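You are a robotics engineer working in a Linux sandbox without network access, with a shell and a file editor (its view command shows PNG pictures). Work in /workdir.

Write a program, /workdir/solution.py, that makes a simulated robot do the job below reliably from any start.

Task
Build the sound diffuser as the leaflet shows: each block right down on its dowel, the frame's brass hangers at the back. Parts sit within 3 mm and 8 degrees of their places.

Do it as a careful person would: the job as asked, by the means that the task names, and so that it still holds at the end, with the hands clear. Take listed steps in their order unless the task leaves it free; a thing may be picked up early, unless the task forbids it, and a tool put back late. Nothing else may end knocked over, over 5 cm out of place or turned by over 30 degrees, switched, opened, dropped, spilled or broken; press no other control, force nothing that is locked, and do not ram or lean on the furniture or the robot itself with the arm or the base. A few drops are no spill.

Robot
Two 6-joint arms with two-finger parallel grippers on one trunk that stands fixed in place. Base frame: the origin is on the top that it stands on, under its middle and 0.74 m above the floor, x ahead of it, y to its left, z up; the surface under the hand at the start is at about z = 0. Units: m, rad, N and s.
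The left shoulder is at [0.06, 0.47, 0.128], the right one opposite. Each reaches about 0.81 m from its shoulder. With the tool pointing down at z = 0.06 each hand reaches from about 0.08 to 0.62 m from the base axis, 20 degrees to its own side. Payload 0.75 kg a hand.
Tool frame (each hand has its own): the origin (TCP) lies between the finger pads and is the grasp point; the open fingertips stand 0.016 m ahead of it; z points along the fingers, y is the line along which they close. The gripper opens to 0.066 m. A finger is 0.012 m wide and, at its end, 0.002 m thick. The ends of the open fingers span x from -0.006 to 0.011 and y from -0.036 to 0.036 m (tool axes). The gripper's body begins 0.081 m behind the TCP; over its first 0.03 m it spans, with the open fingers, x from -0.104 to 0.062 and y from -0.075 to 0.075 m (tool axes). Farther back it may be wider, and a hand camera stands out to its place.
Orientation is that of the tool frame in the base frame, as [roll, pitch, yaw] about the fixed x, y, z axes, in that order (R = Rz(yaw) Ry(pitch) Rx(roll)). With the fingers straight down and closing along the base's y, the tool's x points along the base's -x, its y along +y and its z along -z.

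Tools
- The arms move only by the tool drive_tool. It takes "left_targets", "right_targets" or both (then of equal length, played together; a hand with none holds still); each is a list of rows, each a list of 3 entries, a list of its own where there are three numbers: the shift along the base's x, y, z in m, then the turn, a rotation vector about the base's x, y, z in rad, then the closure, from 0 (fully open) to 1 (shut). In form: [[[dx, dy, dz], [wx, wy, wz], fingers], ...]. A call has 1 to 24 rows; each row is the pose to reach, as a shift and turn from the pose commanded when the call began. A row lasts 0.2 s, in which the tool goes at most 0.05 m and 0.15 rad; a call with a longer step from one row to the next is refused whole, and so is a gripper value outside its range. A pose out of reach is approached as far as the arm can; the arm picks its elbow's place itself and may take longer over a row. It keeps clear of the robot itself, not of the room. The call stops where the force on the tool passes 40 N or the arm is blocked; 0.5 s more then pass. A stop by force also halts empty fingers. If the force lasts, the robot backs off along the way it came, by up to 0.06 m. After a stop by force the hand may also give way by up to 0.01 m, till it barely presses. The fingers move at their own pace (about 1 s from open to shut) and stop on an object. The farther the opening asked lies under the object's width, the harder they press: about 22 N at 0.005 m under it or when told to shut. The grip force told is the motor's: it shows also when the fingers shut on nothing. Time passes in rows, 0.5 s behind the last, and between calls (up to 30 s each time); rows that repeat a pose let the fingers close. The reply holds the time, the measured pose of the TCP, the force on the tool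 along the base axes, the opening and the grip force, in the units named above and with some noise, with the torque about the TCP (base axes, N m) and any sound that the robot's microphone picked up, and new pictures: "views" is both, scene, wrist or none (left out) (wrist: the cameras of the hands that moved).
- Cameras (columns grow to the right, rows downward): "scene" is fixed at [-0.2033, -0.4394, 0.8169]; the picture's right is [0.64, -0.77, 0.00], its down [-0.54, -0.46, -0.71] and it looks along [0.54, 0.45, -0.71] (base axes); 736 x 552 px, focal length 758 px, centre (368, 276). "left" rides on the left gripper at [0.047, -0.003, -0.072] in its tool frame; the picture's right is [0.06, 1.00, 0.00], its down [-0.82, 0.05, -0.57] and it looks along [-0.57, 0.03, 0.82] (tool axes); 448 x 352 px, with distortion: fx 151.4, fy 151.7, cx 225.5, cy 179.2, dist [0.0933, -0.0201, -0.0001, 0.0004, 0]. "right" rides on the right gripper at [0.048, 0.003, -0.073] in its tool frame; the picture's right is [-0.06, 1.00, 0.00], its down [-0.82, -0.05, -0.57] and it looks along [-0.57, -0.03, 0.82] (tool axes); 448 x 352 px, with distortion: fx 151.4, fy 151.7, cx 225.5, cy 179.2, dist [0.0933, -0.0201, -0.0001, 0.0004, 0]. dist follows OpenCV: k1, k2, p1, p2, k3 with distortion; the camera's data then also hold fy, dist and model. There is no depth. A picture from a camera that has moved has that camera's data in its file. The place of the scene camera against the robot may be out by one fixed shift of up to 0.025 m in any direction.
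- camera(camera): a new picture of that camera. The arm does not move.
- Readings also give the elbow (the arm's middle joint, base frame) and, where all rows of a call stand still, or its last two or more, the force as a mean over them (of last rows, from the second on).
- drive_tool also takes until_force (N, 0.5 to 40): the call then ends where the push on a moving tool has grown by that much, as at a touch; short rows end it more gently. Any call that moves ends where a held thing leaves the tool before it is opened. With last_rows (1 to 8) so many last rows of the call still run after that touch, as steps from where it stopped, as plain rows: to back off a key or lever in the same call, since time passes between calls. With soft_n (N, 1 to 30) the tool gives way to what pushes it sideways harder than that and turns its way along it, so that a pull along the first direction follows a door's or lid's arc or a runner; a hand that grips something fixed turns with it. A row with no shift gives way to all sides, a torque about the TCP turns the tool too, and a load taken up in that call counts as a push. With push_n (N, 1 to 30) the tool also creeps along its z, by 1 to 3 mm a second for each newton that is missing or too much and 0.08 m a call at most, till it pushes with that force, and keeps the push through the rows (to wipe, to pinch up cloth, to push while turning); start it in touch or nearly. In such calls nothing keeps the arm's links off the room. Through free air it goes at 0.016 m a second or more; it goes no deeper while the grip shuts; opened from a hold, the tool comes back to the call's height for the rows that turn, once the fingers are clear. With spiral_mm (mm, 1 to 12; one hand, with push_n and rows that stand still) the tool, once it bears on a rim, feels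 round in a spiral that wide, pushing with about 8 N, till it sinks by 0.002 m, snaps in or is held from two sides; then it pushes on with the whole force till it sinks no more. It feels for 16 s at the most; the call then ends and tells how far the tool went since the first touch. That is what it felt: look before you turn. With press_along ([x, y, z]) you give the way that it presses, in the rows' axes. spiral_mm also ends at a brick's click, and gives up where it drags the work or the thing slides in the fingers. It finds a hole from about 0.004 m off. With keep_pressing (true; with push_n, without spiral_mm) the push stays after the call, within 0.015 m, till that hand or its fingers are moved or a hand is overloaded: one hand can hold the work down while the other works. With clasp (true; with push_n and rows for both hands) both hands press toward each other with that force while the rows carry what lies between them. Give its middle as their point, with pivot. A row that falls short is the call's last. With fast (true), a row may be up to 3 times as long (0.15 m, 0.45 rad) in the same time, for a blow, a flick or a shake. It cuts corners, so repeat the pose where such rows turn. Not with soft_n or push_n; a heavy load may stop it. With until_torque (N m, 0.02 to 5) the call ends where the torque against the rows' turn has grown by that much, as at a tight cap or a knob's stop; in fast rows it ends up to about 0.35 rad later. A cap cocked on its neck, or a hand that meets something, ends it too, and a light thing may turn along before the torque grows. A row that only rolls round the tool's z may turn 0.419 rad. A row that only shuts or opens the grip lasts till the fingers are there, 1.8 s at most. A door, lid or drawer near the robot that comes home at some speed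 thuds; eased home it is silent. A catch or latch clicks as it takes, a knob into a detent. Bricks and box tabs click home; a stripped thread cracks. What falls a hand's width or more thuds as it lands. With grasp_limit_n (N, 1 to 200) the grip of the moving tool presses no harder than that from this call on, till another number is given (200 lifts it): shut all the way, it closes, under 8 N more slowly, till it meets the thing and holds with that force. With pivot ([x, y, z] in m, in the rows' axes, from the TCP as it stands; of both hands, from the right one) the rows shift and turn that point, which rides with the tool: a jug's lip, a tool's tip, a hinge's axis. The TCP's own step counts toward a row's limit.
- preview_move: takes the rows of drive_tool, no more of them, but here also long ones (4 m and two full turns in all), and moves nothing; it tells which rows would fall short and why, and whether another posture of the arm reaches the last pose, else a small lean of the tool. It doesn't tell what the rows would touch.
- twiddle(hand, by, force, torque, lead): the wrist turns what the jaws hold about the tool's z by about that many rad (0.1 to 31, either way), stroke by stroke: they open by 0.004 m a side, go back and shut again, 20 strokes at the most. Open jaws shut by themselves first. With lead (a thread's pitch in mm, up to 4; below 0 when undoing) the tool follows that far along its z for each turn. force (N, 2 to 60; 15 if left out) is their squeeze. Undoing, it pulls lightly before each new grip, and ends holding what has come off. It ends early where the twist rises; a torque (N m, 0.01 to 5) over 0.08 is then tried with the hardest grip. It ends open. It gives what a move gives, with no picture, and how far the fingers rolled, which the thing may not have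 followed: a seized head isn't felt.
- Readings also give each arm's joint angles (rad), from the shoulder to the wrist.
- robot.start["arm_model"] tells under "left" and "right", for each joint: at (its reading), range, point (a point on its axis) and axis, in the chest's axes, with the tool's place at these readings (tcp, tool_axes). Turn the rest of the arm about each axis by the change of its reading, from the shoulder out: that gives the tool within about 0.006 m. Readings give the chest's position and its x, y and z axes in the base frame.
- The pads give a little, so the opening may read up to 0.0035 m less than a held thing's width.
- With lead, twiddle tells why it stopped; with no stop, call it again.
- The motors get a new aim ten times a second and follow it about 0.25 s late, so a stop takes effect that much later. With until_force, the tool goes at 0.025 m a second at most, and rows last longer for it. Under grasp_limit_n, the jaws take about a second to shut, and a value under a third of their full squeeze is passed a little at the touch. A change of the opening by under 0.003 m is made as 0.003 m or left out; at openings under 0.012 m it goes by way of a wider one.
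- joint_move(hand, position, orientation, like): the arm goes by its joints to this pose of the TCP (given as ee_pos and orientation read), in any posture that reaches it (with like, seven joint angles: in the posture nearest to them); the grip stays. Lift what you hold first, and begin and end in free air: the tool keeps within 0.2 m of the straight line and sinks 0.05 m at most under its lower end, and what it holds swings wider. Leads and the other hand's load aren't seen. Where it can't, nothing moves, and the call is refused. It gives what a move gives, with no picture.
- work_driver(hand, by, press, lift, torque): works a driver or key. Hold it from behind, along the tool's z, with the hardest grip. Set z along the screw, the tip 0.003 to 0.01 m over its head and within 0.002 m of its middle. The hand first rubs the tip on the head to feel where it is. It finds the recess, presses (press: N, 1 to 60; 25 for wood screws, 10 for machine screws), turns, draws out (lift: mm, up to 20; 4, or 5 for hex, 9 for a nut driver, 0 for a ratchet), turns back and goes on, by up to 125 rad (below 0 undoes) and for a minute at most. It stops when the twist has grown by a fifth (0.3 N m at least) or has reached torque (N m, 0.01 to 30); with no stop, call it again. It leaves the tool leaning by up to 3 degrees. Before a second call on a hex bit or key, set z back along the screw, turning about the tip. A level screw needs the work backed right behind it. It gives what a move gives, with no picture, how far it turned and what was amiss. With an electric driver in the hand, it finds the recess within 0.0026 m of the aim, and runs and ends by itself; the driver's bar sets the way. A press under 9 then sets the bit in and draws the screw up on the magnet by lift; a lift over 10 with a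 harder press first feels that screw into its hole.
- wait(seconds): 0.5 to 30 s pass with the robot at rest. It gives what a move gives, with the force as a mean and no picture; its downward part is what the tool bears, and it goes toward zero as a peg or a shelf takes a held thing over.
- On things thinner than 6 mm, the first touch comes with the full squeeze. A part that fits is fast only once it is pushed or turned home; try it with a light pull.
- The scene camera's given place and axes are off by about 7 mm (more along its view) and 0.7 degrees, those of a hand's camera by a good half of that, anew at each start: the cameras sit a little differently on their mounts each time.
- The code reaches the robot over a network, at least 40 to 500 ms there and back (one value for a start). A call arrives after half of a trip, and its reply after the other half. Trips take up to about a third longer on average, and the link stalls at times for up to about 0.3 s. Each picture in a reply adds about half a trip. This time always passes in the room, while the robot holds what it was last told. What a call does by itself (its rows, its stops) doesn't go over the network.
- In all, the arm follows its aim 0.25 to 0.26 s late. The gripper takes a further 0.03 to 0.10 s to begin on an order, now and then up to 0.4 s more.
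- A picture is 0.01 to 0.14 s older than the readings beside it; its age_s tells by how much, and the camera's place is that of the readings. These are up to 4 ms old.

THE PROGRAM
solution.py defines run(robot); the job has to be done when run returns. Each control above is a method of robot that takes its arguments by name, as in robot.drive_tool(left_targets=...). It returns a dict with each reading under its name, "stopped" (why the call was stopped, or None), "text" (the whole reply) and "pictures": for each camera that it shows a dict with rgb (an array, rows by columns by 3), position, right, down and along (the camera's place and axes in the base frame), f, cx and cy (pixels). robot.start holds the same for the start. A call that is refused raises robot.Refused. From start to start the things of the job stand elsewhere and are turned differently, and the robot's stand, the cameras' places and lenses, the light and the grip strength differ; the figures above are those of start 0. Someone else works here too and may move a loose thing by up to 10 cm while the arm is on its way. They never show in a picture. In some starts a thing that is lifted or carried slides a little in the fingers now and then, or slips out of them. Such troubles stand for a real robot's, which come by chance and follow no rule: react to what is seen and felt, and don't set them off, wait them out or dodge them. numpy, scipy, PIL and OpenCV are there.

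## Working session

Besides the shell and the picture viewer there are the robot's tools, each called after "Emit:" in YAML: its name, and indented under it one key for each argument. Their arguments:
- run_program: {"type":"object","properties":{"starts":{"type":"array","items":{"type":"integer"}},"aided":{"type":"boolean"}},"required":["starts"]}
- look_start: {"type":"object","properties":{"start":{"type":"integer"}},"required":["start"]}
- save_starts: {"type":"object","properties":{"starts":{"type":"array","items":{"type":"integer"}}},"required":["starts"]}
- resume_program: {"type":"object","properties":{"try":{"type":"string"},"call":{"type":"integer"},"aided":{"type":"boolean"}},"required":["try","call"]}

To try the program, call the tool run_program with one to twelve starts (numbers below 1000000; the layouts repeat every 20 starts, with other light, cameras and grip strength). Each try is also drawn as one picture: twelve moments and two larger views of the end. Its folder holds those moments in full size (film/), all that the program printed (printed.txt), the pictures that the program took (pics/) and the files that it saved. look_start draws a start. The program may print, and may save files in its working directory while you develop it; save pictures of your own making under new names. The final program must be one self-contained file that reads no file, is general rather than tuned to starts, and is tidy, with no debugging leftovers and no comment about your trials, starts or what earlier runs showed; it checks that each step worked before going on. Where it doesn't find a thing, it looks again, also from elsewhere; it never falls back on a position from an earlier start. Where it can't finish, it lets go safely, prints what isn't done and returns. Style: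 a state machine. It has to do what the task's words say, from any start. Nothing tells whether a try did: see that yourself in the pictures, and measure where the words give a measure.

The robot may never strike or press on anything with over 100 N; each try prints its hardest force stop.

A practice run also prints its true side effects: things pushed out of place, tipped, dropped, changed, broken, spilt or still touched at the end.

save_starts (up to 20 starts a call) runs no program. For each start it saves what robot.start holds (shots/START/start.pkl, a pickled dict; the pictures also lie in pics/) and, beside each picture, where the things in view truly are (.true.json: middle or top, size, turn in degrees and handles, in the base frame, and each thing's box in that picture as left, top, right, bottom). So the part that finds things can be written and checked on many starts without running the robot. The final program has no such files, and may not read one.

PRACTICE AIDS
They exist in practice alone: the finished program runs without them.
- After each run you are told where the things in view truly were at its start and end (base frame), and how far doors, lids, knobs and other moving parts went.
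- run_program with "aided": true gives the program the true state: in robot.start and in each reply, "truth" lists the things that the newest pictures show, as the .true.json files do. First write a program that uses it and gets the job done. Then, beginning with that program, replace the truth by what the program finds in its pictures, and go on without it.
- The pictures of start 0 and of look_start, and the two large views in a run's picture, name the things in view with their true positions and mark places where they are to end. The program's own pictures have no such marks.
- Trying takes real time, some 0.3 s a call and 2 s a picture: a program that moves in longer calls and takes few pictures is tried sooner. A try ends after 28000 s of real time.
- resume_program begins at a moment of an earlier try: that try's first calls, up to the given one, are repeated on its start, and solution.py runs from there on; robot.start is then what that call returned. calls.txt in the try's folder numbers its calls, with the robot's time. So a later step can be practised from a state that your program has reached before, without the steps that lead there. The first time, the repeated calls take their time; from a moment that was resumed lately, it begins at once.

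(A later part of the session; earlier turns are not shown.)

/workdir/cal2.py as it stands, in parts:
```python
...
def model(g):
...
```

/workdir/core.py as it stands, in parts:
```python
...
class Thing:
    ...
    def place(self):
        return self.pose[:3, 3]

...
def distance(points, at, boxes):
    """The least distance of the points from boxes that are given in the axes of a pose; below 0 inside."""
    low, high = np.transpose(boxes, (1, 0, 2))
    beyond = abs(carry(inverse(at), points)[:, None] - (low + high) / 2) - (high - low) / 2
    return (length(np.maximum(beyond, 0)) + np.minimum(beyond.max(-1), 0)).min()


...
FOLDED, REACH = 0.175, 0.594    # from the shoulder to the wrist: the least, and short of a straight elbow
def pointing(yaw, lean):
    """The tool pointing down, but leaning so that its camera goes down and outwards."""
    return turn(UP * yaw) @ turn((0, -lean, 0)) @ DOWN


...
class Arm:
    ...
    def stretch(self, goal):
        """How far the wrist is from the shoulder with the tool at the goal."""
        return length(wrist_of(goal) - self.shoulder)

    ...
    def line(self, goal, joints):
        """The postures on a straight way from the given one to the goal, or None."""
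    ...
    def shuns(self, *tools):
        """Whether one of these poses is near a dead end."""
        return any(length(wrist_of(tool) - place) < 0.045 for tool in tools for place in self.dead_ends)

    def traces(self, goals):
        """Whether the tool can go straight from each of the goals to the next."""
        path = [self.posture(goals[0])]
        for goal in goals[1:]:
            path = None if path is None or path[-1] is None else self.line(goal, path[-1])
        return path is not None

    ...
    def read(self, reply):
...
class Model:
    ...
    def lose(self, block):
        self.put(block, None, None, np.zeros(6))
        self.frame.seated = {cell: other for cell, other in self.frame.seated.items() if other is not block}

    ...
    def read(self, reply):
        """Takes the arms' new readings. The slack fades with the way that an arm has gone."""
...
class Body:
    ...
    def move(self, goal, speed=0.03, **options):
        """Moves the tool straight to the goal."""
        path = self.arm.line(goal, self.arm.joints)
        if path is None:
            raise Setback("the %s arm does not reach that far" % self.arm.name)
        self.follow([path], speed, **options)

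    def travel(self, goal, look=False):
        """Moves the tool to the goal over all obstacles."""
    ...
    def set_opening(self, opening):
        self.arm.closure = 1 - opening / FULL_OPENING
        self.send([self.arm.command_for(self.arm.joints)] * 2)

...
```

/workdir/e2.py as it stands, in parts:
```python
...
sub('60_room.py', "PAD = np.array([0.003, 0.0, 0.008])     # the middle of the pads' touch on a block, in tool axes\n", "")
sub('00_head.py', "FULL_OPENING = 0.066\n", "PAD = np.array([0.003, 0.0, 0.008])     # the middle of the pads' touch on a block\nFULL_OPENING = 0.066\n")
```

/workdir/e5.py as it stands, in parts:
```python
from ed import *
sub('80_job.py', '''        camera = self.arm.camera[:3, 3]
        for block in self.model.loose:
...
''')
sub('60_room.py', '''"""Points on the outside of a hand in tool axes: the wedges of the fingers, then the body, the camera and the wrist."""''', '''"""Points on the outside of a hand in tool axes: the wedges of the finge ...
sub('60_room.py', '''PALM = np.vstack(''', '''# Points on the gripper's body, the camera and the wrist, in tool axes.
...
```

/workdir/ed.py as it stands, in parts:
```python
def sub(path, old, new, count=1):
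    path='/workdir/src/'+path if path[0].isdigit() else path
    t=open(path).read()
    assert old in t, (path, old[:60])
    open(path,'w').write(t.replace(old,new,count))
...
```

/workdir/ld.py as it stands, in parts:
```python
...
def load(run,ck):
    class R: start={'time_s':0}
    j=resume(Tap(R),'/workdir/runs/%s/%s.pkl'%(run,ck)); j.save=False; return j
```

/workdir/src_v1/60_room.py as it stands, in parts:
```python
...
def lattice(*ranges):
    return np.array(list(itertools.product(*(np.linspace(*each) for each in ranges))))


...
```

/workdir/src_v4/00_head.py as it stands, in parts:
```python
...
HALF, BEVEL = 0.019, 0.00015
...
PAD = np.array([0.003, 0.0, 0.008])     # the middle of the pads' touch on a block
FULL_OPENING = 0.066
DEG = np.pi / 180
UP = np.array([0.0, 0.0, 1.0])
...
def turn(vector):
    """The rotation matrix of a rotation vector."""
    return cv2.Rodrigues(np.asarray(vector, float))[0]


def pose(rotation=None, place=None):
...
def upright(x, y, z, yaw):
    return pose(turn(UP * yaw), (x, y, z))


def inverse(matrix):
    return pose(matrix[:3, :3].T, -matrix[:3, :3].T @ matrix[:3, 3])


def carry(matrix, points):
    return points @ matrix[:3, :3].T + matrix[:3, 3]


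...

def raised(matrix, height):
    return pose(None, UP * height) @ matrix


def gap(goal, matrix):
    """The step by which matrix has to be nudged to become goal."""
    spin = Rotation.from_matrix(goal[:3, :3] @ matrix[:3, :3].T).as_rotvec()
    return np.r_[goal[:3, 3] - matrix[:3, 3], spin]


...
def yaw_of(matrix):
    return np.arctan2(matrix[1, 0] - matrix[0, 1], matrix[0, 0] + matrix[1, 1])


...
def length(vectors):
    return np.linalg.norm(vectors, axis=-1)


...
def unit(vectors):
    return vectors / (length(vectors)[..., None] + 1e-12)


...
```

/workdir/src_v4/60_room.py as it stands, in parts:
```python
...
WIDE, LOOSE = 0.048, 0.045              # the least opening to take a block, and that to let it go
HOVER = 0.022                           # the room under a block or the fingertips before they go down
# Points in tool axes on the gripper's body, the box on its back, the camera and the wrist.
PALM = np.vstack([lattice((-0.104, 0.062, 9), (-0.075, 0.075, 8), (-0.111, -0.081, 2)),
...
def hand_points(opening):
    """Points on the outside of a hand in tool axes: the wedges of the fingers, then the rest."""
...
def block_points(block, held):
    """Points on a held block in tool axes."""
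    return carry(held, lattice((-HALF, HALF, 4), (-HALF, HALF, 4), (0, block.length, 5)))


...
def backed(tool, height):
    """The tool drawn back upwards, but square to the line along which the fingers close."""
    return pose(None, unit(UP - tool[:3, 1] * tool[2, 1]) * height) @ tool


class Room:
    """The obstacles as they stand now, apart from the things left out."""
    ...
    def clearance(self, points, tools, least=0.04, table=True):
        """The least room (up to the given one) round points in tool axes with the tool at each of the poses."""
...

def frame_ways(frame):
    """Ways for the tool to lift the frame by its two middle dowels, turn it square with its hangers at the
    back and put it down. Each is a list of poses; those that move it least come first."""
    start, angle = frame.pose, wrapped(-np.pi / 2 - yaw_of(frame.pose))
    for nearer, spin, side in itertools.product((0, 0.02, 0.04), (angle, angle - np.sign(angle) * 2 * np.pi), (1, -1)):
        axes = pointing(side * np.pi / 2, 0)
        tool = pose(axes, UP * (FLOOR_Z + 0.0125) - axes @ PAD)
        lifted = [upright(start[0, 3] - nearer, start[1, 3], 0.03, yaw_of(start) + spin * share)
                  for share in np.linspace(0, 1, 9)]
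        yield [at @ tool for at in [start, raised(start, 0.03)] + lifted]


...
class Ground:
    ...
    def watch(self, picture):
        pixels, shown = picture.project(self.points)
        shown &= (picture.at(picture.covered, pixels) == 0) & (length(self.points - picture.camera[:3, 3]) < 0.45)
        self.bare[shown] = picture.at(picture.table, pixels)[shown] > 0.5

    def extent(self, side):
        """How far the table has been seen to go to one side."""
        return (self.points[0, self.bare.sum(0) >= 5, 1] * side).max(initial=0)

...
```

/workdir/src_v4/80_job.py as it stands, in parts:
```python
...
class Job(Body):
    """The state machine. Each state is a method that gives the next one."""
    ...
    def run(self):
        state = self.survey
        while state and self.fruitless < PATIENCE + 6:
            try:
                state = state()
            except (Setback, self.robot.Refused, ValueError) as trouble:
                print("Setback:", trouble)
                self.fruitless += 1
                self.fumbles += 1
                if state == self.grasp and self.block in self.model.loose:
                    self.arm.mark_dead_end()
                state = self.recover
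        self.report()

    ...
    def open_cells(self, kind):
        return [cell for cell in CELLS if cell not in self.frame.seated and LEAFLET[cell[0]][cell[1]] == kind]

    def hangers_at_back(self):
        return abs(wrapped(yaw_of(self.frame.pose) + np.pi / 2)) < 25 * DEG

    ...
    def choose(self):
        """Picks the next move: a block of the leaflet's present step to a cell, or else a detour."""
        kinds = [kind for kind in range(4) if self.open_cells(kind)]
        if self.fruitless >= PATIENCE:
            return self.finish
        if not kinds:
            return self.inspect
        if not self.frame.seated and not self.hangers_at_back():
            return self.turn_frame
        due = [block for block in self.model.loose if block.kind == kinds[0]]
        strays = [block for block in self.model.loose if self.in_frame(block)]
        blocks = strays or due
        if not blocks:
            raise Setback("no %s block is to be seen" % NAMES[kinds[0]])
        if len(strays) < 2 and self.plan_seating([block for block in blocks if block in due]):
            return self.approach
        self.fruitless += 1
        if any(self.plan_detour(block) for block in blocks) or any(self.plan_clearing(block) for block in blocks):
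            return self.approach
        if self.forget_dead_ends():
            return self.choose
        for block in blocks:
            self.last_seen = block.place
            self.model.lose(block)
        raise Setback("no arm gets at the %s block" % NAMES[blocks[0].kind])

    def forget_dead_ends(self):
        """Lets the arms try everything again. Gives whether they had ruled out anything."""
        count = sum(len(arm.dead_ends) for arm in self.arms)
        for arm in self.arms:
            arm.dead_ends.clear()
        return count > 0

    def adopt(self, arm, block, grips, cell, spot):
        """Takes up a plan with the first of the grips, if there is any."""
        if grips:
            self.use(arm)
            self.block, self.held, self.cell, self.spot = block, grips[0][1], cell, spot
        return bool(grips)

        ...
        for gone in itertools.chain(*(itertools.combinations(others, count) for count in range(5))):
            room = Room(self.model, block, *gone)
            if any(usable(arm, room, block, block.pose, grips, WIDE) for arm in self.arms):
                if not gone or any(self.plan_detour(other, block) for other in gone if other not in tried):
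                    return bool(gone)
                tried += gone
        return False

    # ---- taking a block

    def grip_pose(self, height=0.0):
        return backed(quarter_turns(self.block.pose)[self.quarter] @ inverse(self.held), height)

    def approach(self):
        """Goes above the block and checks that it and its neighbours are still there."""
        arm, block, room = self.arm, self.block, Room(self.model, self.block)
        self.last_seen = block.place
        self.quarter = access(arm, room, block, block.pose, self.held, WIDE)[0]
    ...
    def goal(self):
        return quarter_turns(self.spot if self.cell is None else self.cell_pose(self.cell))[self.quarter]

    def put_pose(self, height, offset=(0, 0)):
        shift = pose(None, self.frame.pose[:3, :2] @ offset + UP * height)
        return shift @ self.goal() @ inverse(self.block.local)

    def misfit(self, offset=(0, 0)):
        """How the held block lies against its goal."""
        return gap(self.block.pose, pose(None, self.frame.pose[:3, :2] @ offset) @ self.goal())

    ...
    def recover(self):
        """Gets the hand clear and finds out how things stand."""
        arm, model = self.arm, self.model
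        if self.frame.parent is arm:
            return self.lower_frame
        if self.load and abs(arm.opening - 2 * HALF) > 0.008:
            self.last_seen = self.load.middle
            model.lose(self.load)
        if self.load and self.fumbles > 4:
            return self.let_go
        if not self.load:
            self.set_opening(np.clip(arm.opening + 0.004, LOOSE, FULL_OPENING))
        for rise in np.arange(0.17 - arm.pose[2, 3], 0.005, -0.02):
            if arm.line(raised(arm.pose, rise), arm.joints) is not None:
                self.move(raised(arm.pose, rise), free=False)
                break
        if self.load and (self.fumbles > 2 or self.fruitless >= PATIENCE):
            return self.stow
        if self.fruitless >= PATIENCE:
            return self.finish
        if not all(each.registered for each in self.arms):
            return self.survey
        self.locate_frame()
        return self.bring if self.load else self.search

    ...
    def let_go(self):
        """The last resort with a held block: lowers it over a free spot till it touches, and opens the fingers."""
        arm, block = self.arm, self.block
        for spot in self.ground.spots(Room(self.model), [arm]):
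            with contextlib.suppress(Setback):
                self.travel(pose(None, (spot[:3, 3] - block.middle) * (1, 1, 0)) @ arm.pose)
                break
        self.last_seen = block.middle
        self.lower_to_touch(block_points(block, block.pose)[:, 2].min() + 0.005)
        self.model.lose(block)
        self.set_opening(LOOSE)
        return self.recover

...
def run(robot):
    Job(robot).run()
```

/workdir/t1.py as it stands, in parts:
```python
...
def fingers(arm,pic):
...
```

View /workdir/runs/032_start1005/film.png

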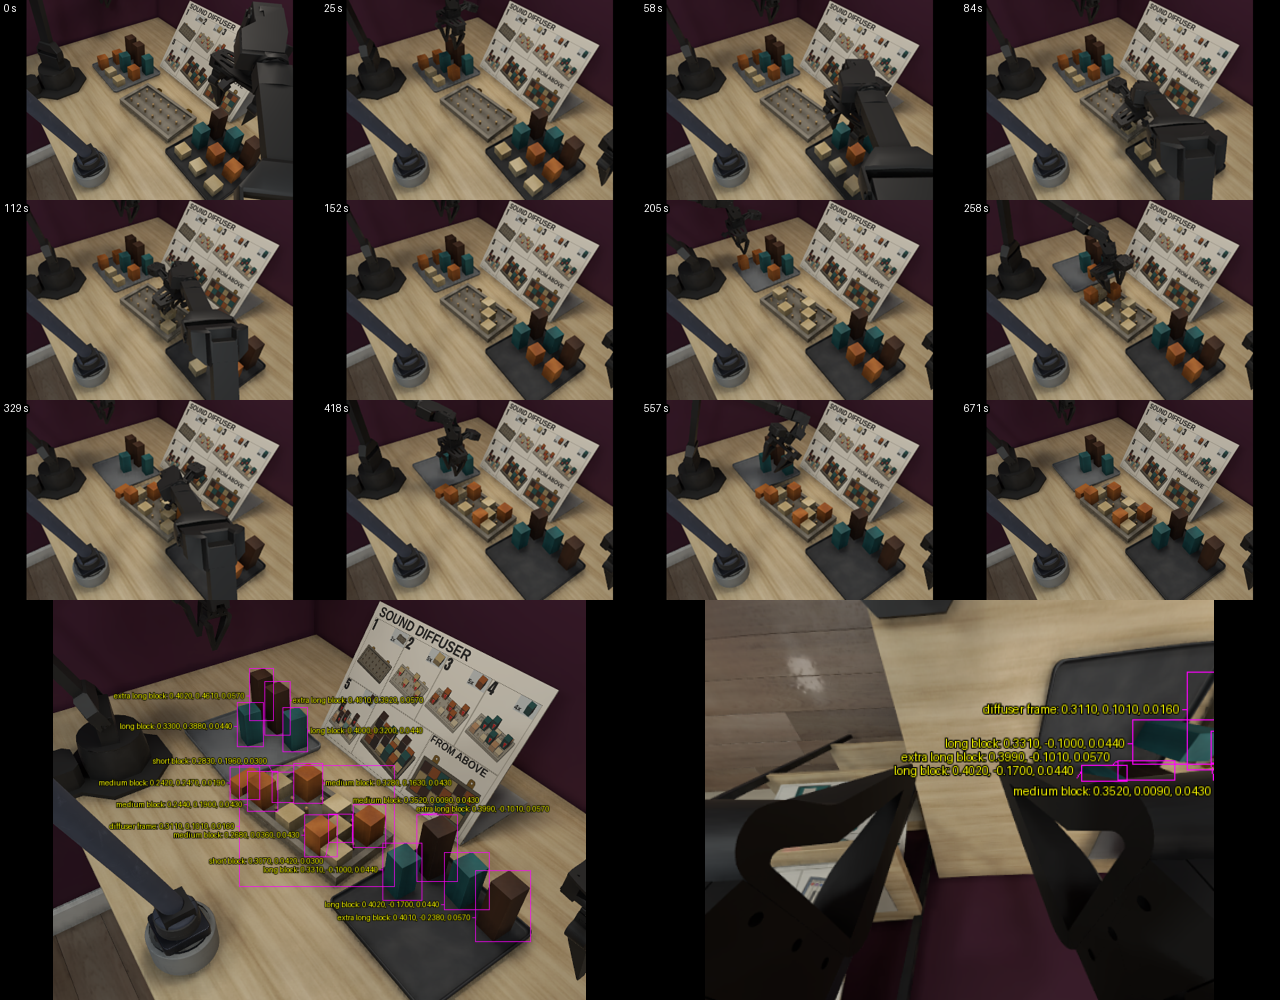

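```bash
cd /workdir; ls runs/032_start1005 runs/032_start1005/film; ls runs/032_start1005/pics | tail -30; sed -n 135,175p runs/032_start1005/calls.txt | cut -c1-200; cat dev.py
```

```text
runs/032_start1005:
calls.txt
film
film.png
pics
printed.txt
solution.py

runs/032_start1005/film:
00_0s.png
01_25s.png
02_58s.png
03_84s.png
04_112s.png
05_152s.png
06_205s.png
07_258s.png
08_329s.png
09_418s.png
10_557s.png
11_671s.png
244_left.json
244_left.png
245_left.json
245_left.png
248_left.json
248_left.png
252_left.json
252_left.png
253_left.json
253_left.png
254_left.json
254_left.png
257_left.json
257_left.png
261_left.json
261_left.png
262_left.json
262_left.png
263_left.json
263_left.png
266_left.json
266_left.png
270_left.json
270_left.png
271_left.json
271_left.png
272_left.json
272_left.png
275_left.json
275_left.png
135 323.4 s drive_tool
136 325.5 s drive_tool
137 327.4 s drive_tool
138 328.8 s drive_tool
139 330.5 s drive_tool
140 334.5 s drive_tool
141 336.3 s drive_tool
142 338.0 s drive_tool
143 339.4 s drive_tool
144 341.0 s drive_tool
145 342.5 s drive_tool
146 346.8 s drive_tool
147 348.8 s drive_tool
148 350.3 s drive_tool
149 352.1 s drive_tool
150 353.4 s drive_tool
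151 354.8 s drive_tool
152 356.7 s drive_tool
153 358.6 s drive_tool
154 360.0 s drive_tool
155 361.7 s drive_tool
156 368.4 s drive_tool
157 370.1 s drive_tool
158 374.4 s drive_tool
159 379.5 s drive_tool
160 381.7 s drive_tool
161 385.3 s drive_tool
162 392.6 s drive_tool
163 394.1 s drive_tool
164 400.3 s drive_tool
165 402.2 s drive_tool
166 407.8 s drive_tool
167 409.6 s drive_tool
168 413.2 s drive_tool
169 417.9 s drive_tool
170 424.9 s drive_tool
171 426.4 s drive_tool
172 432.8 s drive_tool
173 434.5 s drive_tool
174 440.1 s drive_tool
175 441.8 s drive_tool


# ================================================================ development only
import pickle, time, os, sys, traceback, copy
np.set_printoptions(suppress=True, linewidth=200, precision=2)
LOGF = open('log.txt', 'w')
def note(*a): print(*a, file=LOGF, flush=True)
def mm(g): return '[%s|%s]' % (' '.join('%.1f' % x for x in g[:3] * 1e3), ' '.join('%.1f' % x for x in g[3:] / DEG))
def draw(pic, found, sc=2, text=''):
    im = cv2.resize(np.clip(255 * (pic.rgb[:, :, ::-1] / 255) ** .75, 0, 255).astype(np.uint8), None, fx=sc, fy=sc, interpolation=cv2.INTER_CUBIC)
    for e in found:
        ok = (e.strengths * (abs(e.offsets) < 1)).max(1) > .25
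        for u, o in zip(e.pixels, ok): cv2.circle(im, tuple(int(round((a + .5) * sc - .5)) for a in u), 1, (0, 255, 0) if o else (0, 0, 255), -1)
        u = e.pixels.mean(0) * sc; cv2.putText(im, '%d' % (100 * e.match()), (int(u[0]) - 10, int(u[1])), 0, .45, (255, 255, 255), 1)
    cv2.putText(im, text, (im.shape[1] - 60, im.shape[0] - 8), 0, .6, (0, 255, 255), 1)
    return im
def dump_state(job):
    import io
    def enc(o, memo):
        if isinstance(o, (Thing, Arm, Model, Ground)):
            if id(o) in memo: return memo[id(o)]
            r = memo[id(o)] = {'__cls__': type(o).__name__}
            r.update({k: enc(v, memo) for k, v in vars(o).items() if k not in ('edges', 'dowel')}); return r
        if isinstance(o, list): return [enc(x, memo) for x in o]
        if isinstance(o, dict): return {k: enc(v, memo) for k, v in o.items()}
        return o
    return enc({k: v for k, v in vars(job).items() if k not in ('robot', 'picture', 'limit')}, {})
def load_state(job, data):
    def dec(o, memo):
        if isinstance(o, dict) and '__cls__' in o:
            if id(o) in memo: return memo[id(o)]
            c = globals()[o['__cls__']]
            r = memo[id(o)] = Block(o['kind']) if c is Block else c() if c in (Frame, Ground) else c.__new__(c)
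            vars(r).update({k: dec(v, memo) for k, v in o.items() if k != '__cls__' and (k != 'boxes' or c is Fixture)}); return r
        if isinstance(o, list): return [dec(x, memo) for x in o]
        if isinstance(o, dict): return {k: dec(v, memo) for k, v in o.items()}
        return o
    vars(job).update(dec(data, {}))
class Tap:
    def __init__(s, robot, replay=(), base=0):
        s.robot, s.calls, s.replay, s.base = robot, [], list(replay), base
        s.start = s.replay.pop(0) if s.replay else robot.start
        s.last = s.start; s.Refused = getattr(robot, 'Refused', KeyError)
    def __getattr__(s, name):
        def call(**k):
            r = s.replay.pop(0)[2] if s.replay else getattr(s.robot, name)(**k)
            s.calls.append((name, k, r)); s.last = r
            return r
        return call
class Dev(Job):
    limit = 99
    save = True
    def n(s): return len(s.robot.calls) + s.robot.base
    def take_in(s, reply):
        super().take_in(reply)
        if s.stopped: note('   STOPPED', s.n(), s.stopped)
        t = reply.get('text', '')
        if 'sound' in t or 'heard' in t: note('   SOUND', s.n(), [l for l in t.split('\n') if 'sound' in l or 'heard' in l])
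    def follow(s, paths, *a, **k):
        try: super().follow(paths, *a, **k)
        finally:
            if paths:
                arm, end = s.arm, paths[-1][-1]
                note('   %d t%.0f %s at %s err %s F %s op %.1f%s' % (s.n(), s.robot.last['time_s'], arm.name[0], (arm.pose[:3, 3] * 1e3).round().astype(int), mm(gap(arm.pose, arm.true_chain(end)[0])), arm.force, arm.opening * 1e3, '' if k.get('free', True) else ' C'))
    def watch(s):
        arm = s.arm; cam = arm.camera; b = s.load; before = b.local if b else None; fr = s.frame.pose
        f = super().watch()
        g = gap(arm.camera, cam)
        lab = lambda t: 'g' if t is arm else 'F' if t is s.frame else ('*' if t is s.block else '') + ('SMLX' if t.parent is s.frame else 'smlx')[t.kind]
        note('   %d WATCH cam %s fr %s %s %s' % (s.n(), mm(g), (gap(s.frame.pose, fr)[:2] * 1e3).round(1), '%.0f' % (100 * (s.frame.match or 0)), ' '.join('%s%d' % (lab(e.thing), 100 * e.match()) for e in f)), 'held ' + mm(gap(b.local, before)) if b else '')
        s.sample(f)
        if s.save: cv2.imwrite('o_%03d.jpg' % s.n(), draw(s.picture, f, 2, str(s.n())), [1, 80])
        return f
    def examine(s, block, place):
        note('   EXAMINE', NAMES[block.kind], (place * 1e3).round()); super().examine(block, place)
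        if block.local is not None:
            b, s.block = s.block, block; note('   FOUND', (block.middle * 1e3).round(), 'axis', block.pose[:3, 2]); s.truth(); s.block = b
    def read_hole(s, block):
        r = super().read_hole(block); note('      hole', NAMES[block.kind], [shows_hole(s.model, s.picture, e) for e in (block.pose, block.flipped(block.pose))], r); return r
    def sample(s, found):
        pic = s.picture; eye = pic.camera[:3, 3]; raw = cv2.GaussianBlur(pic.rgb, (0, 0), 1) + 4
        for e in found:
            if isinstance(e.thing, Block) and e.match() > .5:
                pts, nrm, _ = e.thing.marks()[1]; pts = carry(e.thing.pose, pts); nrm = nrm @ e.thing.pose[:3, :3].T
                px, ok = pic.project(pts); ok &= (pic.at(pic.covered, px) == 0) & (cast(s.model.things, eye, pts)[0] > .99) & ((unit(eye - pts) * nrm).sum(1) * .008 * 151 / length(eye - pts) > 2.5)
                r = np.log(pic.at(raw, px[ok]) / s.arm.table)
                COLS.append(np.c_[np.full(ok.sum(), e.thing.kind), nrm[ok, 2], r[:, 0] - r[:, 1], r[:, 2] - r[:, 1], np.exp(r[:, 1]), pic.at(pic.colours, px[ok], e.thing.kind)])
    def misfit(s, *a):
        g = super().misfit(*a); note('      misfit', mm(g), 'aim', np.round(np.array(a) * 1e3, 1)); return g
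    def truth(s):
        T = s.robot.last.get('truth') or []
        fr = [t for t in T if 'frame' in t['name']]
        if not fr or s.block is None or s.block.local is None: return
        off = carry(s.frame.pose, np.array([0, .0129, 0])) - fr[0]['centre']; off[2] = 0
        c = [t for t in T if t['name'] == NAMES[s.block.kind] + ' block']
        if c:
            t = min(c, key=lambda t: length(s.block.middle - off - t['centre']))
            note('   truth', t['centre'], 'yaw', t['yaw'], 'tilt', t['tilt'], 'est-true', ((s.block.middle - off - t['centre']) * 1e3).round(1), 'frame', fr[0]['centre'], fr[0]['yaw'])
def traced(name):
    def state(s):
        note('== %s call %d t %.0f real %.0f cpu %.0f' % (name, s.n(), s.robot.last['time_s'], time.time() - T0, time.process_time()))
        if s.save and name in ('choose', 'recover', 'search', 'bring'): pickle.dump((name, dump_state(s)), open('ck_%03d_%s.pkl' % (s.n(), name), 'wb'))
        if name == 'choose' and len(s.frame.seated) >= s.limit: return s.finish
        try:
            nxt = getattr(Job, name)(s)
        except Setback as e:
            note('   SETBACK', name, e); raise
        except Exception:
            note(traceback.format_exc()); raise
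        if name == 'choose' and nxt.__name__ == 'approach':
            note('   plan', s.arm.name, NAMES[s.block.kind], (s.block.place * 1e3).round(), '->', s.cell or (s.spot[:3, 3] * 1e3).round(), 'lean %.0f' % ((np.pi - tilt_of(s.held)) / DEG), 'tip %.1f' % (1e3 * (s.block.length - carry(inverse(s.held), np.array([.01, 0, .0175]))[2])))
        elif name in ('survey', 'search'):
            note('   lost', len(s.model.lost), 'frame', s.frame.place * 1e3, yaw_of(s.frame.pose) / DEG, 'fixtures', [f.place * 1e3 for f in s.model.fixtures[3:]])
        elif name in ('grasp', 'press', 'release'): s.truth()
        if name == 'press':
            note('   HOME', s.arm.name[0], s.block.kind, s.cell, 'tool-axes', (s.arm.pose[:3, :3].T @ gap(s.block.pose, s.goal())[:3] * 1e3).round(1), mm(gap(s.block.pose, s.goal())))
        if name == 'release' and s.cell:
            g = gap(s.block.pose, s.cell_pose(s.cell)); g[3:] = np.r_[np.cross(UP, s.block.pose[:3, 2])[:2], wrapped(yaw_of(s.block.pose) - yaw_of(s.frame.pose), np.pi / 2)]
            note('   SEATED', s.cell, mm(g))
        return nxt
    state.__name__ = name
    setattr(Dev, name, state)
for name in 'survey search choose approach grasp bring insert press set_down release recover inspect turn_frame lower_frame stow let_go finish'.split():
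    if hasattr(Job, name): traced(name)
T0 = time.time(); COLS = []
RESUME = None
LIMIT = 99
JOB = Dev
def resume(tap, path):
    name, data = pickle.load(open(path, 'rb'))
    job = JOB.__new__(JOB); job.fruitless = job.fumbles = 0; job.inspected = False; job.robot = tap; job.picture = None; load_state(job, data)
    for a in job.arms:
        if hasattr(a, 'dead_ends'): a.dead_ends = [d for d in a.dead_ends if len(d) == 3]
        else: a.dead_ends = []; a.limits = a.limits + (0.1, -0.1); a.limits[3] = (-2.5, 2.5); a.limits[4, 0] = .14
    tap.base = int(os.path.basename(path).split('_')[1])
    def once():
        del job.survey
        return getattr(job, name)
    job.survey = once
    return job
def run(robot):
    tap = Tap(robot); job = resume(tap, RESUME) if RESUME else JOB(tap); job.limit = LIMIT
    try:
        job.run()
    except Exception:
        note(traceback.format_exc()); print(traceback.format_exc()[-600:])
    finally:
        pickle.dump([tap.start] + tap.calls, open('calls.pkl', 'wb'))
        if COLS: np.save('cols.npy', np.vstack(COLS))
        print('seated', len(job.frame.seated), 'calls', len(tap.calls))
```

```bash
cd /workdir && cat exp6.py cfg.py ld.py t12.py brief.py ed.py
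```

```text
# drops blocks on their way
class Exp(Dev):
    rnd = None; dropped = (); drop = False; share = 0.7; late = 0.3
    def bring(s):
        if s.rnd is None: s.rnd = np.random.default_rng(SEED + 1 + int(s.frame.place[0] * 1e4))
        k = len(s.frame.seated)
        if k not in s.dropped and s.cell:
            s.dropped += (k,); s.drop = s.rnd.random() < s.share
        return Dev.bring(s)
    def send(s, commands, look=False):
        if not s.drop: return super().send(commands, look)
        s.drop = False; arm = s.arm
        n = len(commands); k = s.rnd.integers(n // 2, n) if s.rnd.random() < s.late else s.rnd.integers(2, min(n, 6))
        rows = [arm.command]
        for c in commands[:k + 3]:
            st = gap(c, rows[-1]); p = int(max(length(st[:3]) / 0.048, length(st[3:]) / 0.145)) + 1
            rows += [nudged(rows[-1], st * (i + 1) / p) for i in range(p)]
        rows = rows[1:25]; steps = [gap(r, arm.command) for r in rows]
        s.take_in(s.robot.drive_tool(**{arm.name + '_targets': [[st[:3].tolist(), st[3:].tolist(), 1.0 if i < len(steps) - 4 else 0.0] for i, st in enumerate(steps)]}))
        arm.command = nudged(arm.command, steps[-1]); arm.closure = 0.0
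        note('   DROP', NAMES[s.block.kind], k, n, (arm.pose[:3, 3] * 1e3).round())
        raise Setback('dropped')
    def read_hole(s, block):
        return super().read_hole(block)
JOB = Exp
SEED = 0
SEED=5
Exp.share=0.35; Exp.late=0.3
import sys,pickle,os,glob
os.chdir('/workdir/v')
exec(open('/workdir/core.py').read()+open('/workdir/dev.py').read())
def load(run,ck):
    class R: start={'time_s':0}
    j=resume(Tap(R),'/workdir/runs/%s/%s.pkl'%(run,ck)); j.save=False; return j
exec(open('/workdir/ld.py').read())
import time
for run,ck in [a.split(':') for a in sys.argv[1:]]:
    j=load(run,'ck_%03d_choose'%int(ck)); j.use=lambda arm: setattr(j,'arm',arm); j.fruitless=0
    print(run,ck)
    for k in range(5):
        t=time.time()
        try: Job.choose(j)
        except Setback as e: print('   ',e); break
        q=access(j.arm,Room(j.model,j.block),j.block,j.block.pose,j.held,WIDE)
        print('   %.0fs'%(time.time()-t), j.arm.name, NAMES[j.block.kind], (j.block.middle*1e3).round(),j.block.pose[:3,2].round(1), '->', j.cell or ((j.spot[:3,3]*1e3).round(),j.spot[:3,2].round(1)), 'lean %.0f cost %.1f'%((np.pi-tilt_of(j.held))/DEG,q[1]),flush=True)
        if j.cell: break
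        j.block.local=j.spot; j.model.lose(j.block) if 0 else 0
import sys,re
full='-a' in sys.argv
for d in [a for a in sys.argv[1:] if a[0]!='-']:
    d=d if d.startswith('runs') else 'runs/'+d
    t=open(d+'/log.txt').read(); print(d); S=[];FM=[];MS=[]
    for part in ('call 0 t 0 real\n'+t).split('== choose '):
        L=part.split('\n'); o=L[0].split(' real')[0].replace('call ','c').replace(' t ',' t'); odd=False
        for l in L[1:]:
            if l.startswith('   plan'):
                o+=' '+re.sub(r'\s+',' ',l[8:]).replace('right','R').replace('left','L').replace('extra long','X').replace('medium','M').replace('long','L').replace('short','S').replace('.','').replace('lean ','l').replace('tip ','d'); odd|='-> [' in l
            elif 'SETBACK' in l or 'Error' in l: o+=' !!'+l.strip()[8:70].replace('the ',''); odd=True
            elif 'DROP' in l or 'EXAMINE' in l or 'FOUND' in l: o+=' '+re.sub(r'\s+',' ',l.strip().replace('EXAMINE','ex').replace('. ',' ').replace('.]',']').replace('extra long','X').replace('medium','M').replace('long','L').replace('short','S')); odd=True
            elif re.match('== (turn_frame|stow|let_go)',l): o+=' '+l.split()[1]; odd=True
            elif 'SEATED' in l: S.append([abs(float(x)) for x in re.findall(r'-?\d+\.\d',l[l.index('['):])]); o+=' ok'
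        Fs=[max(abs(float(x)) for x in re.search(r' F \[([^\]]*)\]',l).group(1).split()) for l in L if ' F [' in l]
        ms=[int(x) for l in L if 'WATCH' in l for x in re.findall(r'\*[smlxSMLX](\d+)',l)]
        FM+=Fs; MS+=[min(ms)] if ms else []
        if odd or full or len(Fs)>26 or max(Fs or [0])>20: print(' ',o,'n',len(Fs),'F',max(Fs or [0]),'m',min(ms or [0]))
    print('  seats',len(S),'worst',[max(c) for c in zip(*S)],'Fmax',max(FM or [0]),'min*',sorted(MS)[:3],[l for l in t.split('\n') if l.startswith('==')][-1])
def sub(path, old, new, count=1):
    path='/workdir/src/'+path if path[0].isdigit() else path
    t=open(path).read()
    assert old in t, (path, old[:60])
    open(path,'w').write(t.replace(old,new,count))
def cut(path,a,b,new):
    path='/workdir/src/'+path if path[0].isdigit() else path
    t=open(path).read(); i=t.index(a); j=t.index(b,i) if b else len(t)
    open(path,'w').write(t[:i]+new+t[j:])
```

```bash
cd /workdir && cat > e1.py <<'EOF'
from ed import *
sub('00_head.py','''def raised(matrix, height):
    return pose(None, UP * height) @ matrix
''','''def shifted(matrix, shift):
    return pose(None, shift) @ matrix


def raised(matrix, height):
    return shifted(matrix, UP * height)
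''')
sub('60_room.py','''    return pose(None, unit(UP - tool[:3, 1] * tool[2, 1]) * height) @ tool''','''    return shifted(tool, unit(UP - tool[:3, 1] * tool[2, 1]) * height)''')
sub('60_room.py','''def frame_ways(frame):''','''def slides(room, ground, block):
    """The level shifts that a block is free to make. Those that leave it most room on the bare table come first."""
    core = block_points(block, np.eye(4)) * 0.85 + UP * block.length * 0.075
    spine, rated = lattice((0, 0, 1), (0, 0, 1), (0, block.length, 3)), []
    side = min(block.pose[:3, :3].T, key=lambda axis: abs(axis[2]))
    for eighth in range(8):
        for way in np.arange(0.01, 0.085, 0.01):
            shift = turn(UP * eighth * np.pi / 4) @ unit(side * (1, 1, 0)) * way
            at = shifted(block.pose, shift)
            if room.clearance(core, [at]) < 0 or (block.middle + shift)[0] < 0.07:
                break
            rated.append((room.clearance(spine, [raised(at, 0.025)], 0.07, False) + 0.015 * ground.is_bare(at[:3, 3])
                          - 0.1 * way - 0.01 * (eighth % 2), shift))
    return [shift for _, shift in sorted(rated, key=lambda each: -each[0]) if length(shift) > 0.015]


def push_way(tool, shift):
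    """The tool's poses as it goes down, pushes and rises."""
    end = shifted(tool, shift + unit(shift) * STANDOFF)
    return [raised(tool, 0.07), raised(tool, 0.03), tool, shifted(tool, shift / 2), end, raised(end, 0.07)]


def pushing_pose(arm, room, block, shift):
    """A pose behind a block from which the shut fingers can push it by a shift, or None."""
    hand, heading = hand_points(0.0), np.arctan2(shift[1], shift[0])
    for lean, twelfth in itertools.product((0, 20, 40), (0, 6, 3, 9, 1, 5, 7, 11, 2, 4, 8, 10)):
        axes = pointing(heading + twelfth * np.pi / 6, lean * DEG)
        tool = pose(axes, block.middle - UP * 0.007 - axes @ (PAD[0], 0, 0.0175))
        while any(distance(carry(raised(tool, rise), hand), block.pose, block.boxes) < STANDOFF for rise in (0, 0.02)):
            tool = shifted(tool, -0.002 * unit(shift))
        way = push_way(tool, shift)
        if (all(FOLDED < arm.stretch(each) < REACH - 0.005 for each in way) and not arm.shuns(*way)
                and room.clearance(hand, way) > 0.004 and arm.traces(way)):
            return tool
    return None


def frame_ways(frame):''')
sub('60_room.py','''# Points in tool axes on the gripper's body''','''STANDOFF = 0.006                        # the room between the fingers and a block before they push it
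# Points in tool axes on the gripper's body''')
sub('60_room.py','''    def extent(self, side):''','''    def is_bare(self, place):
        return self.bare.flat[length(self.points[..., :2] - place[:2]).argmin()]

    def extent(self, side):''')
sub('80_job.py','''        if self.forget_dead_ends():
            return self.choose
        for block in blocks:''','''        if any(self.plan_shove(block) for block in blocks):
            return self.shove
        if self.forget_dead_ends():
            return self.choose
        for block in blocks:''')
sub('80_job.py','''    # ---- taking a block
''','''    def plan_shove(self, block):
        """Plans to push a block that the hands can't take out into the open."""
        room = Room(self.model, block)
        for shift in slides(room, self.ground, block):
            for arm in sorted(self.arms, key=lambda arm: length(arm.shoulder - block.place)):
                tool = pushing_pose(arm, room, block, shift)
                if tool is not None:
                    return self.adopt(arm, block, [(0, inverse(tool) @ block.pose)], None, shifted(block.pose, shift))
        return False

    def shove(self):
        """Pushes the block with the shut fingers. Where it has got to is then found out afresh."""
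        block, shift = self.block, self.spot[:3, 3] - self.block.place
        self.set_opening(0.0)
        for stage in range(3):
            way = push_way(block.pose @ inverse(self.held), shift)
            (self.move if stage else self.travel)(way[stage], look=True)
            self.watch()
        self.last_seen = block.middle + shift
        self.model.lose(block)
        self.move(way[-2], speed=0.008, free=False)
        self.move(way[-3], speed=0.01, free=False)
        return self.recover

    # ---- taking a block
''')
sub('80_job.py','''        if not self.load:
            self.set_opening(np.clip(arm.opening + 0.004, LOOSE, FULL_OPENING))
        for rise in np.arange(0.17 - arm.pose[2, 3], 0.005, -0.02):
            if arm.line(raised(arm.pose, rise), arm.joints) is not None:
                self.move(raised(arm.pose, rise), free=False)
                break
''','''        if not self.load and arm.opening > 0.004:
            self.set_opening(np.clip(arm.opening + 0.004, LOOSE, FULL_OPENING))
        for rise in np.arange(0.17 - arm.pose[2, 3], 0.005, -0.02):
            if arm.line(raised(arm.pose, rise), arm.joints) is not None:
                self.move(raised(arm.pose, rise), free=False)
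                break
        if not self.load:
            arm.closure = min(arm.closure, 1 - LOOSE / FULL_OPENING)
''')
sub('80_job.py','''        shift = pose(None, self.frame.pose[:3, :2] @ offset + UP * height)
        return shift @ self.goal() @ inverse(self.block.local)''','''        return shifted(self.goal(), self.frame.pose[:3, :2] @ offset + UP * height) @ inverse(self.block.local)''')
sub('80_job.py','''gap(self.block.pose, pose(None, self.frame.pose[:3, :2] @ offset) @ self.goal())''','''gap(self.block.pose, shifted(self.goal(), self.frame.pose[:3, :2] @ offset))''')
sub('80_job.py','''self.travel(pose(None, (spot[:3, 3] - block.middle) * (1, 1, 0)) @ arm.pose)''','''self.travel(shifted(arm.pose, (spot[:3, 3] - block.middle) * (1, 1, 0)))''')
sub('80_job.py','''                if state == self.grasp and self.block in self.model.loose:''','''                if state in (self.grasp, self.shove) and self.block in self.model.loose:''')
sub('dev.py',"stow let_go finish'","stow let_go finish shove'")
sub('dev.py',"nxt.__name__ == 'approach':","nxt.__name__ in ('approach', 'shove'):")
sub('brief.py',"turn_frame|stow|let_go","turn_frame|stow|let_go|shove")
EOF
python3 e1.py && python3 build.py && cat > t13.py <<'EOF'
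exec(open('/workdir/ld.py').read())
import time
seed=int(sys.argv[1]); N=int(sys.argv[2]); rnd=np.random.default_rng(seed)
cks=sorted(glob.glob('/workdir/runs/031_*/ck_*_choose.pkl'))
def chain(j):
    out=[]
    for k in range(7):
        t=time.time()
        try: nxt=Job.choose(j)
        except Setback as e: out.append('FAIL %.0fs'%(time.time()-t)); return out
        if nxt.__name__=='shove':
            out.append('shove%s %s %.0fs'%(j.arm.name[0],((j.spot[:3,3]-j.block.place)*1e3).round()[:2],time.time()-t))
        elif nxt.__name__=='approach':
            out.append('%s%s%s %.0fs'%(j.arm.name[0],'' if j.block is j.mine else '(other)','cell' if j.cell else 'spot',time.time()-t))
            if j.cell: return out
        else: out.append(nxt.__name__); continue
        j.block.local=j.spot
    out.append('LOOP'); return out
for i in range(N):
    ck=cks[rnd.integers(len(cks))]; run,name=ck.split('/')[-2:]
    j=load(run,name[:-4]); j.use=lambda arm: setattr(j,'arm',arm); j.fruitless=0
    kinds=[k for k in range(4) if j.open_cells(k)]
    if not kinds or not j.hangers_at_back(): continue
    due=[b for b in j.model.loose if b.kind==kinds[0]]
    if not due: continue
    b=j.mine=due[0]
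    for o in due[1:]: j.model.lose(o)
    room=Room(j.model,b)
    flat=pose(turn((0,np.pi/2,0)),(-b.length/2,0,HALF))
    for _ in range(5000):
        p=carry(j.frame.pose,np.r_[rnd.uniform(-.2,.2),rnd.uniform(-.14,.14),0])
        yaw=yaw_of(j.frame.pose)+rnd.integers(4)*np.pi/2+(rnd.normal()*.1 if rnd.random()<.5 else rnd.uniform(-.8,.8))
        at=upright(p[0],p[1],0,yaw)@flat
        pts=lattice((-HALF,HALF,5),(-HALF,HALF,5),(0,b.length,12))
        c=room.clearance(pts,[at],table=False); f=distance(carry(at,pts),j.frame.pose,j.frame.boxes)
        if c>0.0005 and f<0.02: break
    b.local=at
    loc=carry(inverse(j.frame.pose),b.middle)
    print(run[4:],name[3:6],'SMLX'[b.kind],(b.middle*1e3).round()[:2],'loc',(loc*1e3).round()[:2],'ax',b.pose[:2,2].round(1),'gap %.0f'%(f*1e3),' | '.join(chain(j)),flush=True)
EOF
(timeout 560 python3 t13.py 1 60 > v/t13_1.txt 2>&1 & timeout 560 python3 t13.py 2 60 > v/t13_2.txt 2>&1; wait); cat v/t13_1.txt v/t13_2.txt
```

```text
start49 281 X [202. -75.] loc [ 180. -100.] ax [0.4 0.9] gap 5 rspot 17s | lspot 4s | lcell 1s
start56 062 S [142.  60.] loc [ -19. -102.] ax [1. 0.] gap 15 lspot 15s | lspot 3s | rcell 0s
start50 039 S [199.  13.] loc [101. -99.] ax [-1.  -0.3] gap 8 lspot 15s | rspot 4s | rcell 0s
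start53 170 L [109. 118.] loc [  36. -133.] ax [0.9 0.3] gap 18 lspot 25s | rspot 7s | rcell 1s
start53 021 S [264. -29.] loc [154.  45.] ax [ 0.8 -0.6] gap 1 shovel [-79. -12.] 5s | rspot 16s | lspot 5s | rcell 0s
start47 161 M [238. 270.] loc [-171.  -68.] ax [-0.9  0.5] gap 10 lspot 4s | lcell 1s
start53 170 L [148. 201.] loc [ -53. -109.] ax [-0.3 -1. ] gap 16 rspot 6s | rcell 1s
start47 094 M [218.  88.] loc [ 10. -98.] ax [-0. -1.] gap 7 shovel [ -0. -20.] 18s | shovel [ -0. -20.] 18s | shovel [ -0. -20.] 18s | shovel [ -0. -20.] 18s | lspot 29s | rspot 7s | rcell 1s
start56 233 X [ 179. -133.] loc [176. -84.] ax [-0.5  0.9] gap 12 rspot 20s | rcell 1s
start53 273 X [278. 321.] loc [-193.   -2.] ax [0.3 1. ] gap 9 lspot 5s | rcell 0s
start56 250 X [137. 130.] loc [ -89. -102.] ax [-0. -1.] gap 7 rspot 31s | rspot 8s | rcell 1s
start46 086 M [281.  86.] loc [-64. 105.] ax [1. 0.] gap 5 lspot 10s | rcell 1s
start56 100 M [144.  -9.] loc [  49. -107.] ax [-1. -0.] gap 7 rspot 33s | lspot 6s | rcell 1s
start56 216 L [372. -55.] loc [115. 116.] ax [-0.4 -0.9] gap 13 rspot 28s | lspot 7s | lcell 1s
start53 021 S [126.  52.] loc [  98. -104.] ax [0.6 0.8] gap 9 shovel [-19. -23.] 5s | lspot 5s | rcell 0s
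start53 255 X [267. -62.] loc [186.  54.] ax [0.3 1. ] gap 2 rspot 25s | rspot 6s | rcell 0s
start50 207 L [206. -74.] loc [190. -92.] ax [0.7 0.7] gap 19 rspot 5s | rcell 1s
start50 118 M [201. 102.] loc [ 13. -96.] ax [ 0.1 -1. ] gap 3 shovel [-2. 20.] 17s | shovel [-2. 20.] 18s | shovel [-2. 20.] 17s | shovel [-2. 20.] 16s | lspot 24s | rspot 5s | rcell 0s
start47 192 L [219.  75.] loc [ 25. -98.] ax [0.1 1. ] gap 3 shovel [ -5. -80.] 19s | rspot 24s | rspot 5s | rcell 0s
start49 194 L [440.  38.] loc [ 53. 131.] ax [-1.   0.1] gap 18 lspot 23s | lspot 7s | lcell 1s
start53 032 S [209. -36.] loc [170.  -8.] ax [-0.7  0.7] gap 16 lspot 15s | lspot 4s | rcell 0s
start49 291 X [426. 211.] loc [-119.  108.] ax [ 0.5 -0.9] gap 8 lspot 15s | lspot 4s | lcell 1s
start50 189 L [188.  74.] loc [  42. -108.] ax [ 0.1 -1. ] gap 16 lspot 27s | rspot 6s | rcell 1s
start49 098 M [431. 177.] loc [-86. 115.] ax [ 0.7 -0.7] gap 10 lspot 30s | rspot 6s | rcell 1s
start53 032 S [152. 232.] loc [ -84. -110.] ax [-0.1  1. ] gap 17 lspot 15s | lspot 4s | rcell 0s
start46 019 S [301. -73.] loc [ 95. 107.] ax [-1.  -0.2] gap 19 lspot 6s | rcell 0s
start46 210 L [ 327. -105.] loc [132. 130.] ax [-0.9 -0.5] gap 14 rspot 28s | lspot 6s | rcell 1s
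start46 034 S [ 137. -157.] loc [163. -64.] ax [1.  0.1] gap 14 rspot 17s | lspot 6s | rcell 1s
start53 086 S [148. -12.] loc [157. -72.] ax [0.4 0.9] gap 12 rspot 12s | lspot 3s | rcell 0s
start56 154 M [135. 204.] loc [-165.  -98.] ax [ 0.4 -0.9] gap 14 lspot 23s | rspot 4s | rcell 1s
start47 120 M [223.  52.] loc [ 47. -96.] ax [-0.1  1. ] gap 5 shovel [-1. 20.] 18s | shovel [-1. 20.] 18s | shovel [-1. 20.] 18s | shovel [-1. 20.] 18s | shovel [-1. 20.] 18s | shovel [-1. 20.] 17s | shovel [-1. 20.] 15s | LOOP
start50 305 X [162. 228.] loc [-113. -134.] ax [-1.  0.] gap 9 lspot 3s | lcell 1s
start47 209 L [219. -80.] loc [ 178. -109.] ax [-0.1 -1. ] gap 18 rspot 5s | lcell 1s
start53 021 S [360. 264.] loc [-151.   88.] ax [ 0.9 -0.4] gap 5 shovel [ 37. -14.] 3s | lspot 15s | lspot 4s | rcell 0s
start47 083 S [421. 165.] loc [-53. 109.] ax [0.1 1. ] gap 17 lspot 13s | rspot 2s | rcell 0s
start56 076 S [ 178. -116.] loc [159. -83.] ax [ 0.7 -0.7] gap 9 rspot 14s | rspot 9s | rcell 1s
start47 120 M [251. -62.] loc [163. -74.] ax [ 0.9 -0.4] gap 12 rspot 28s | rspot 6s | rcell 1s
```

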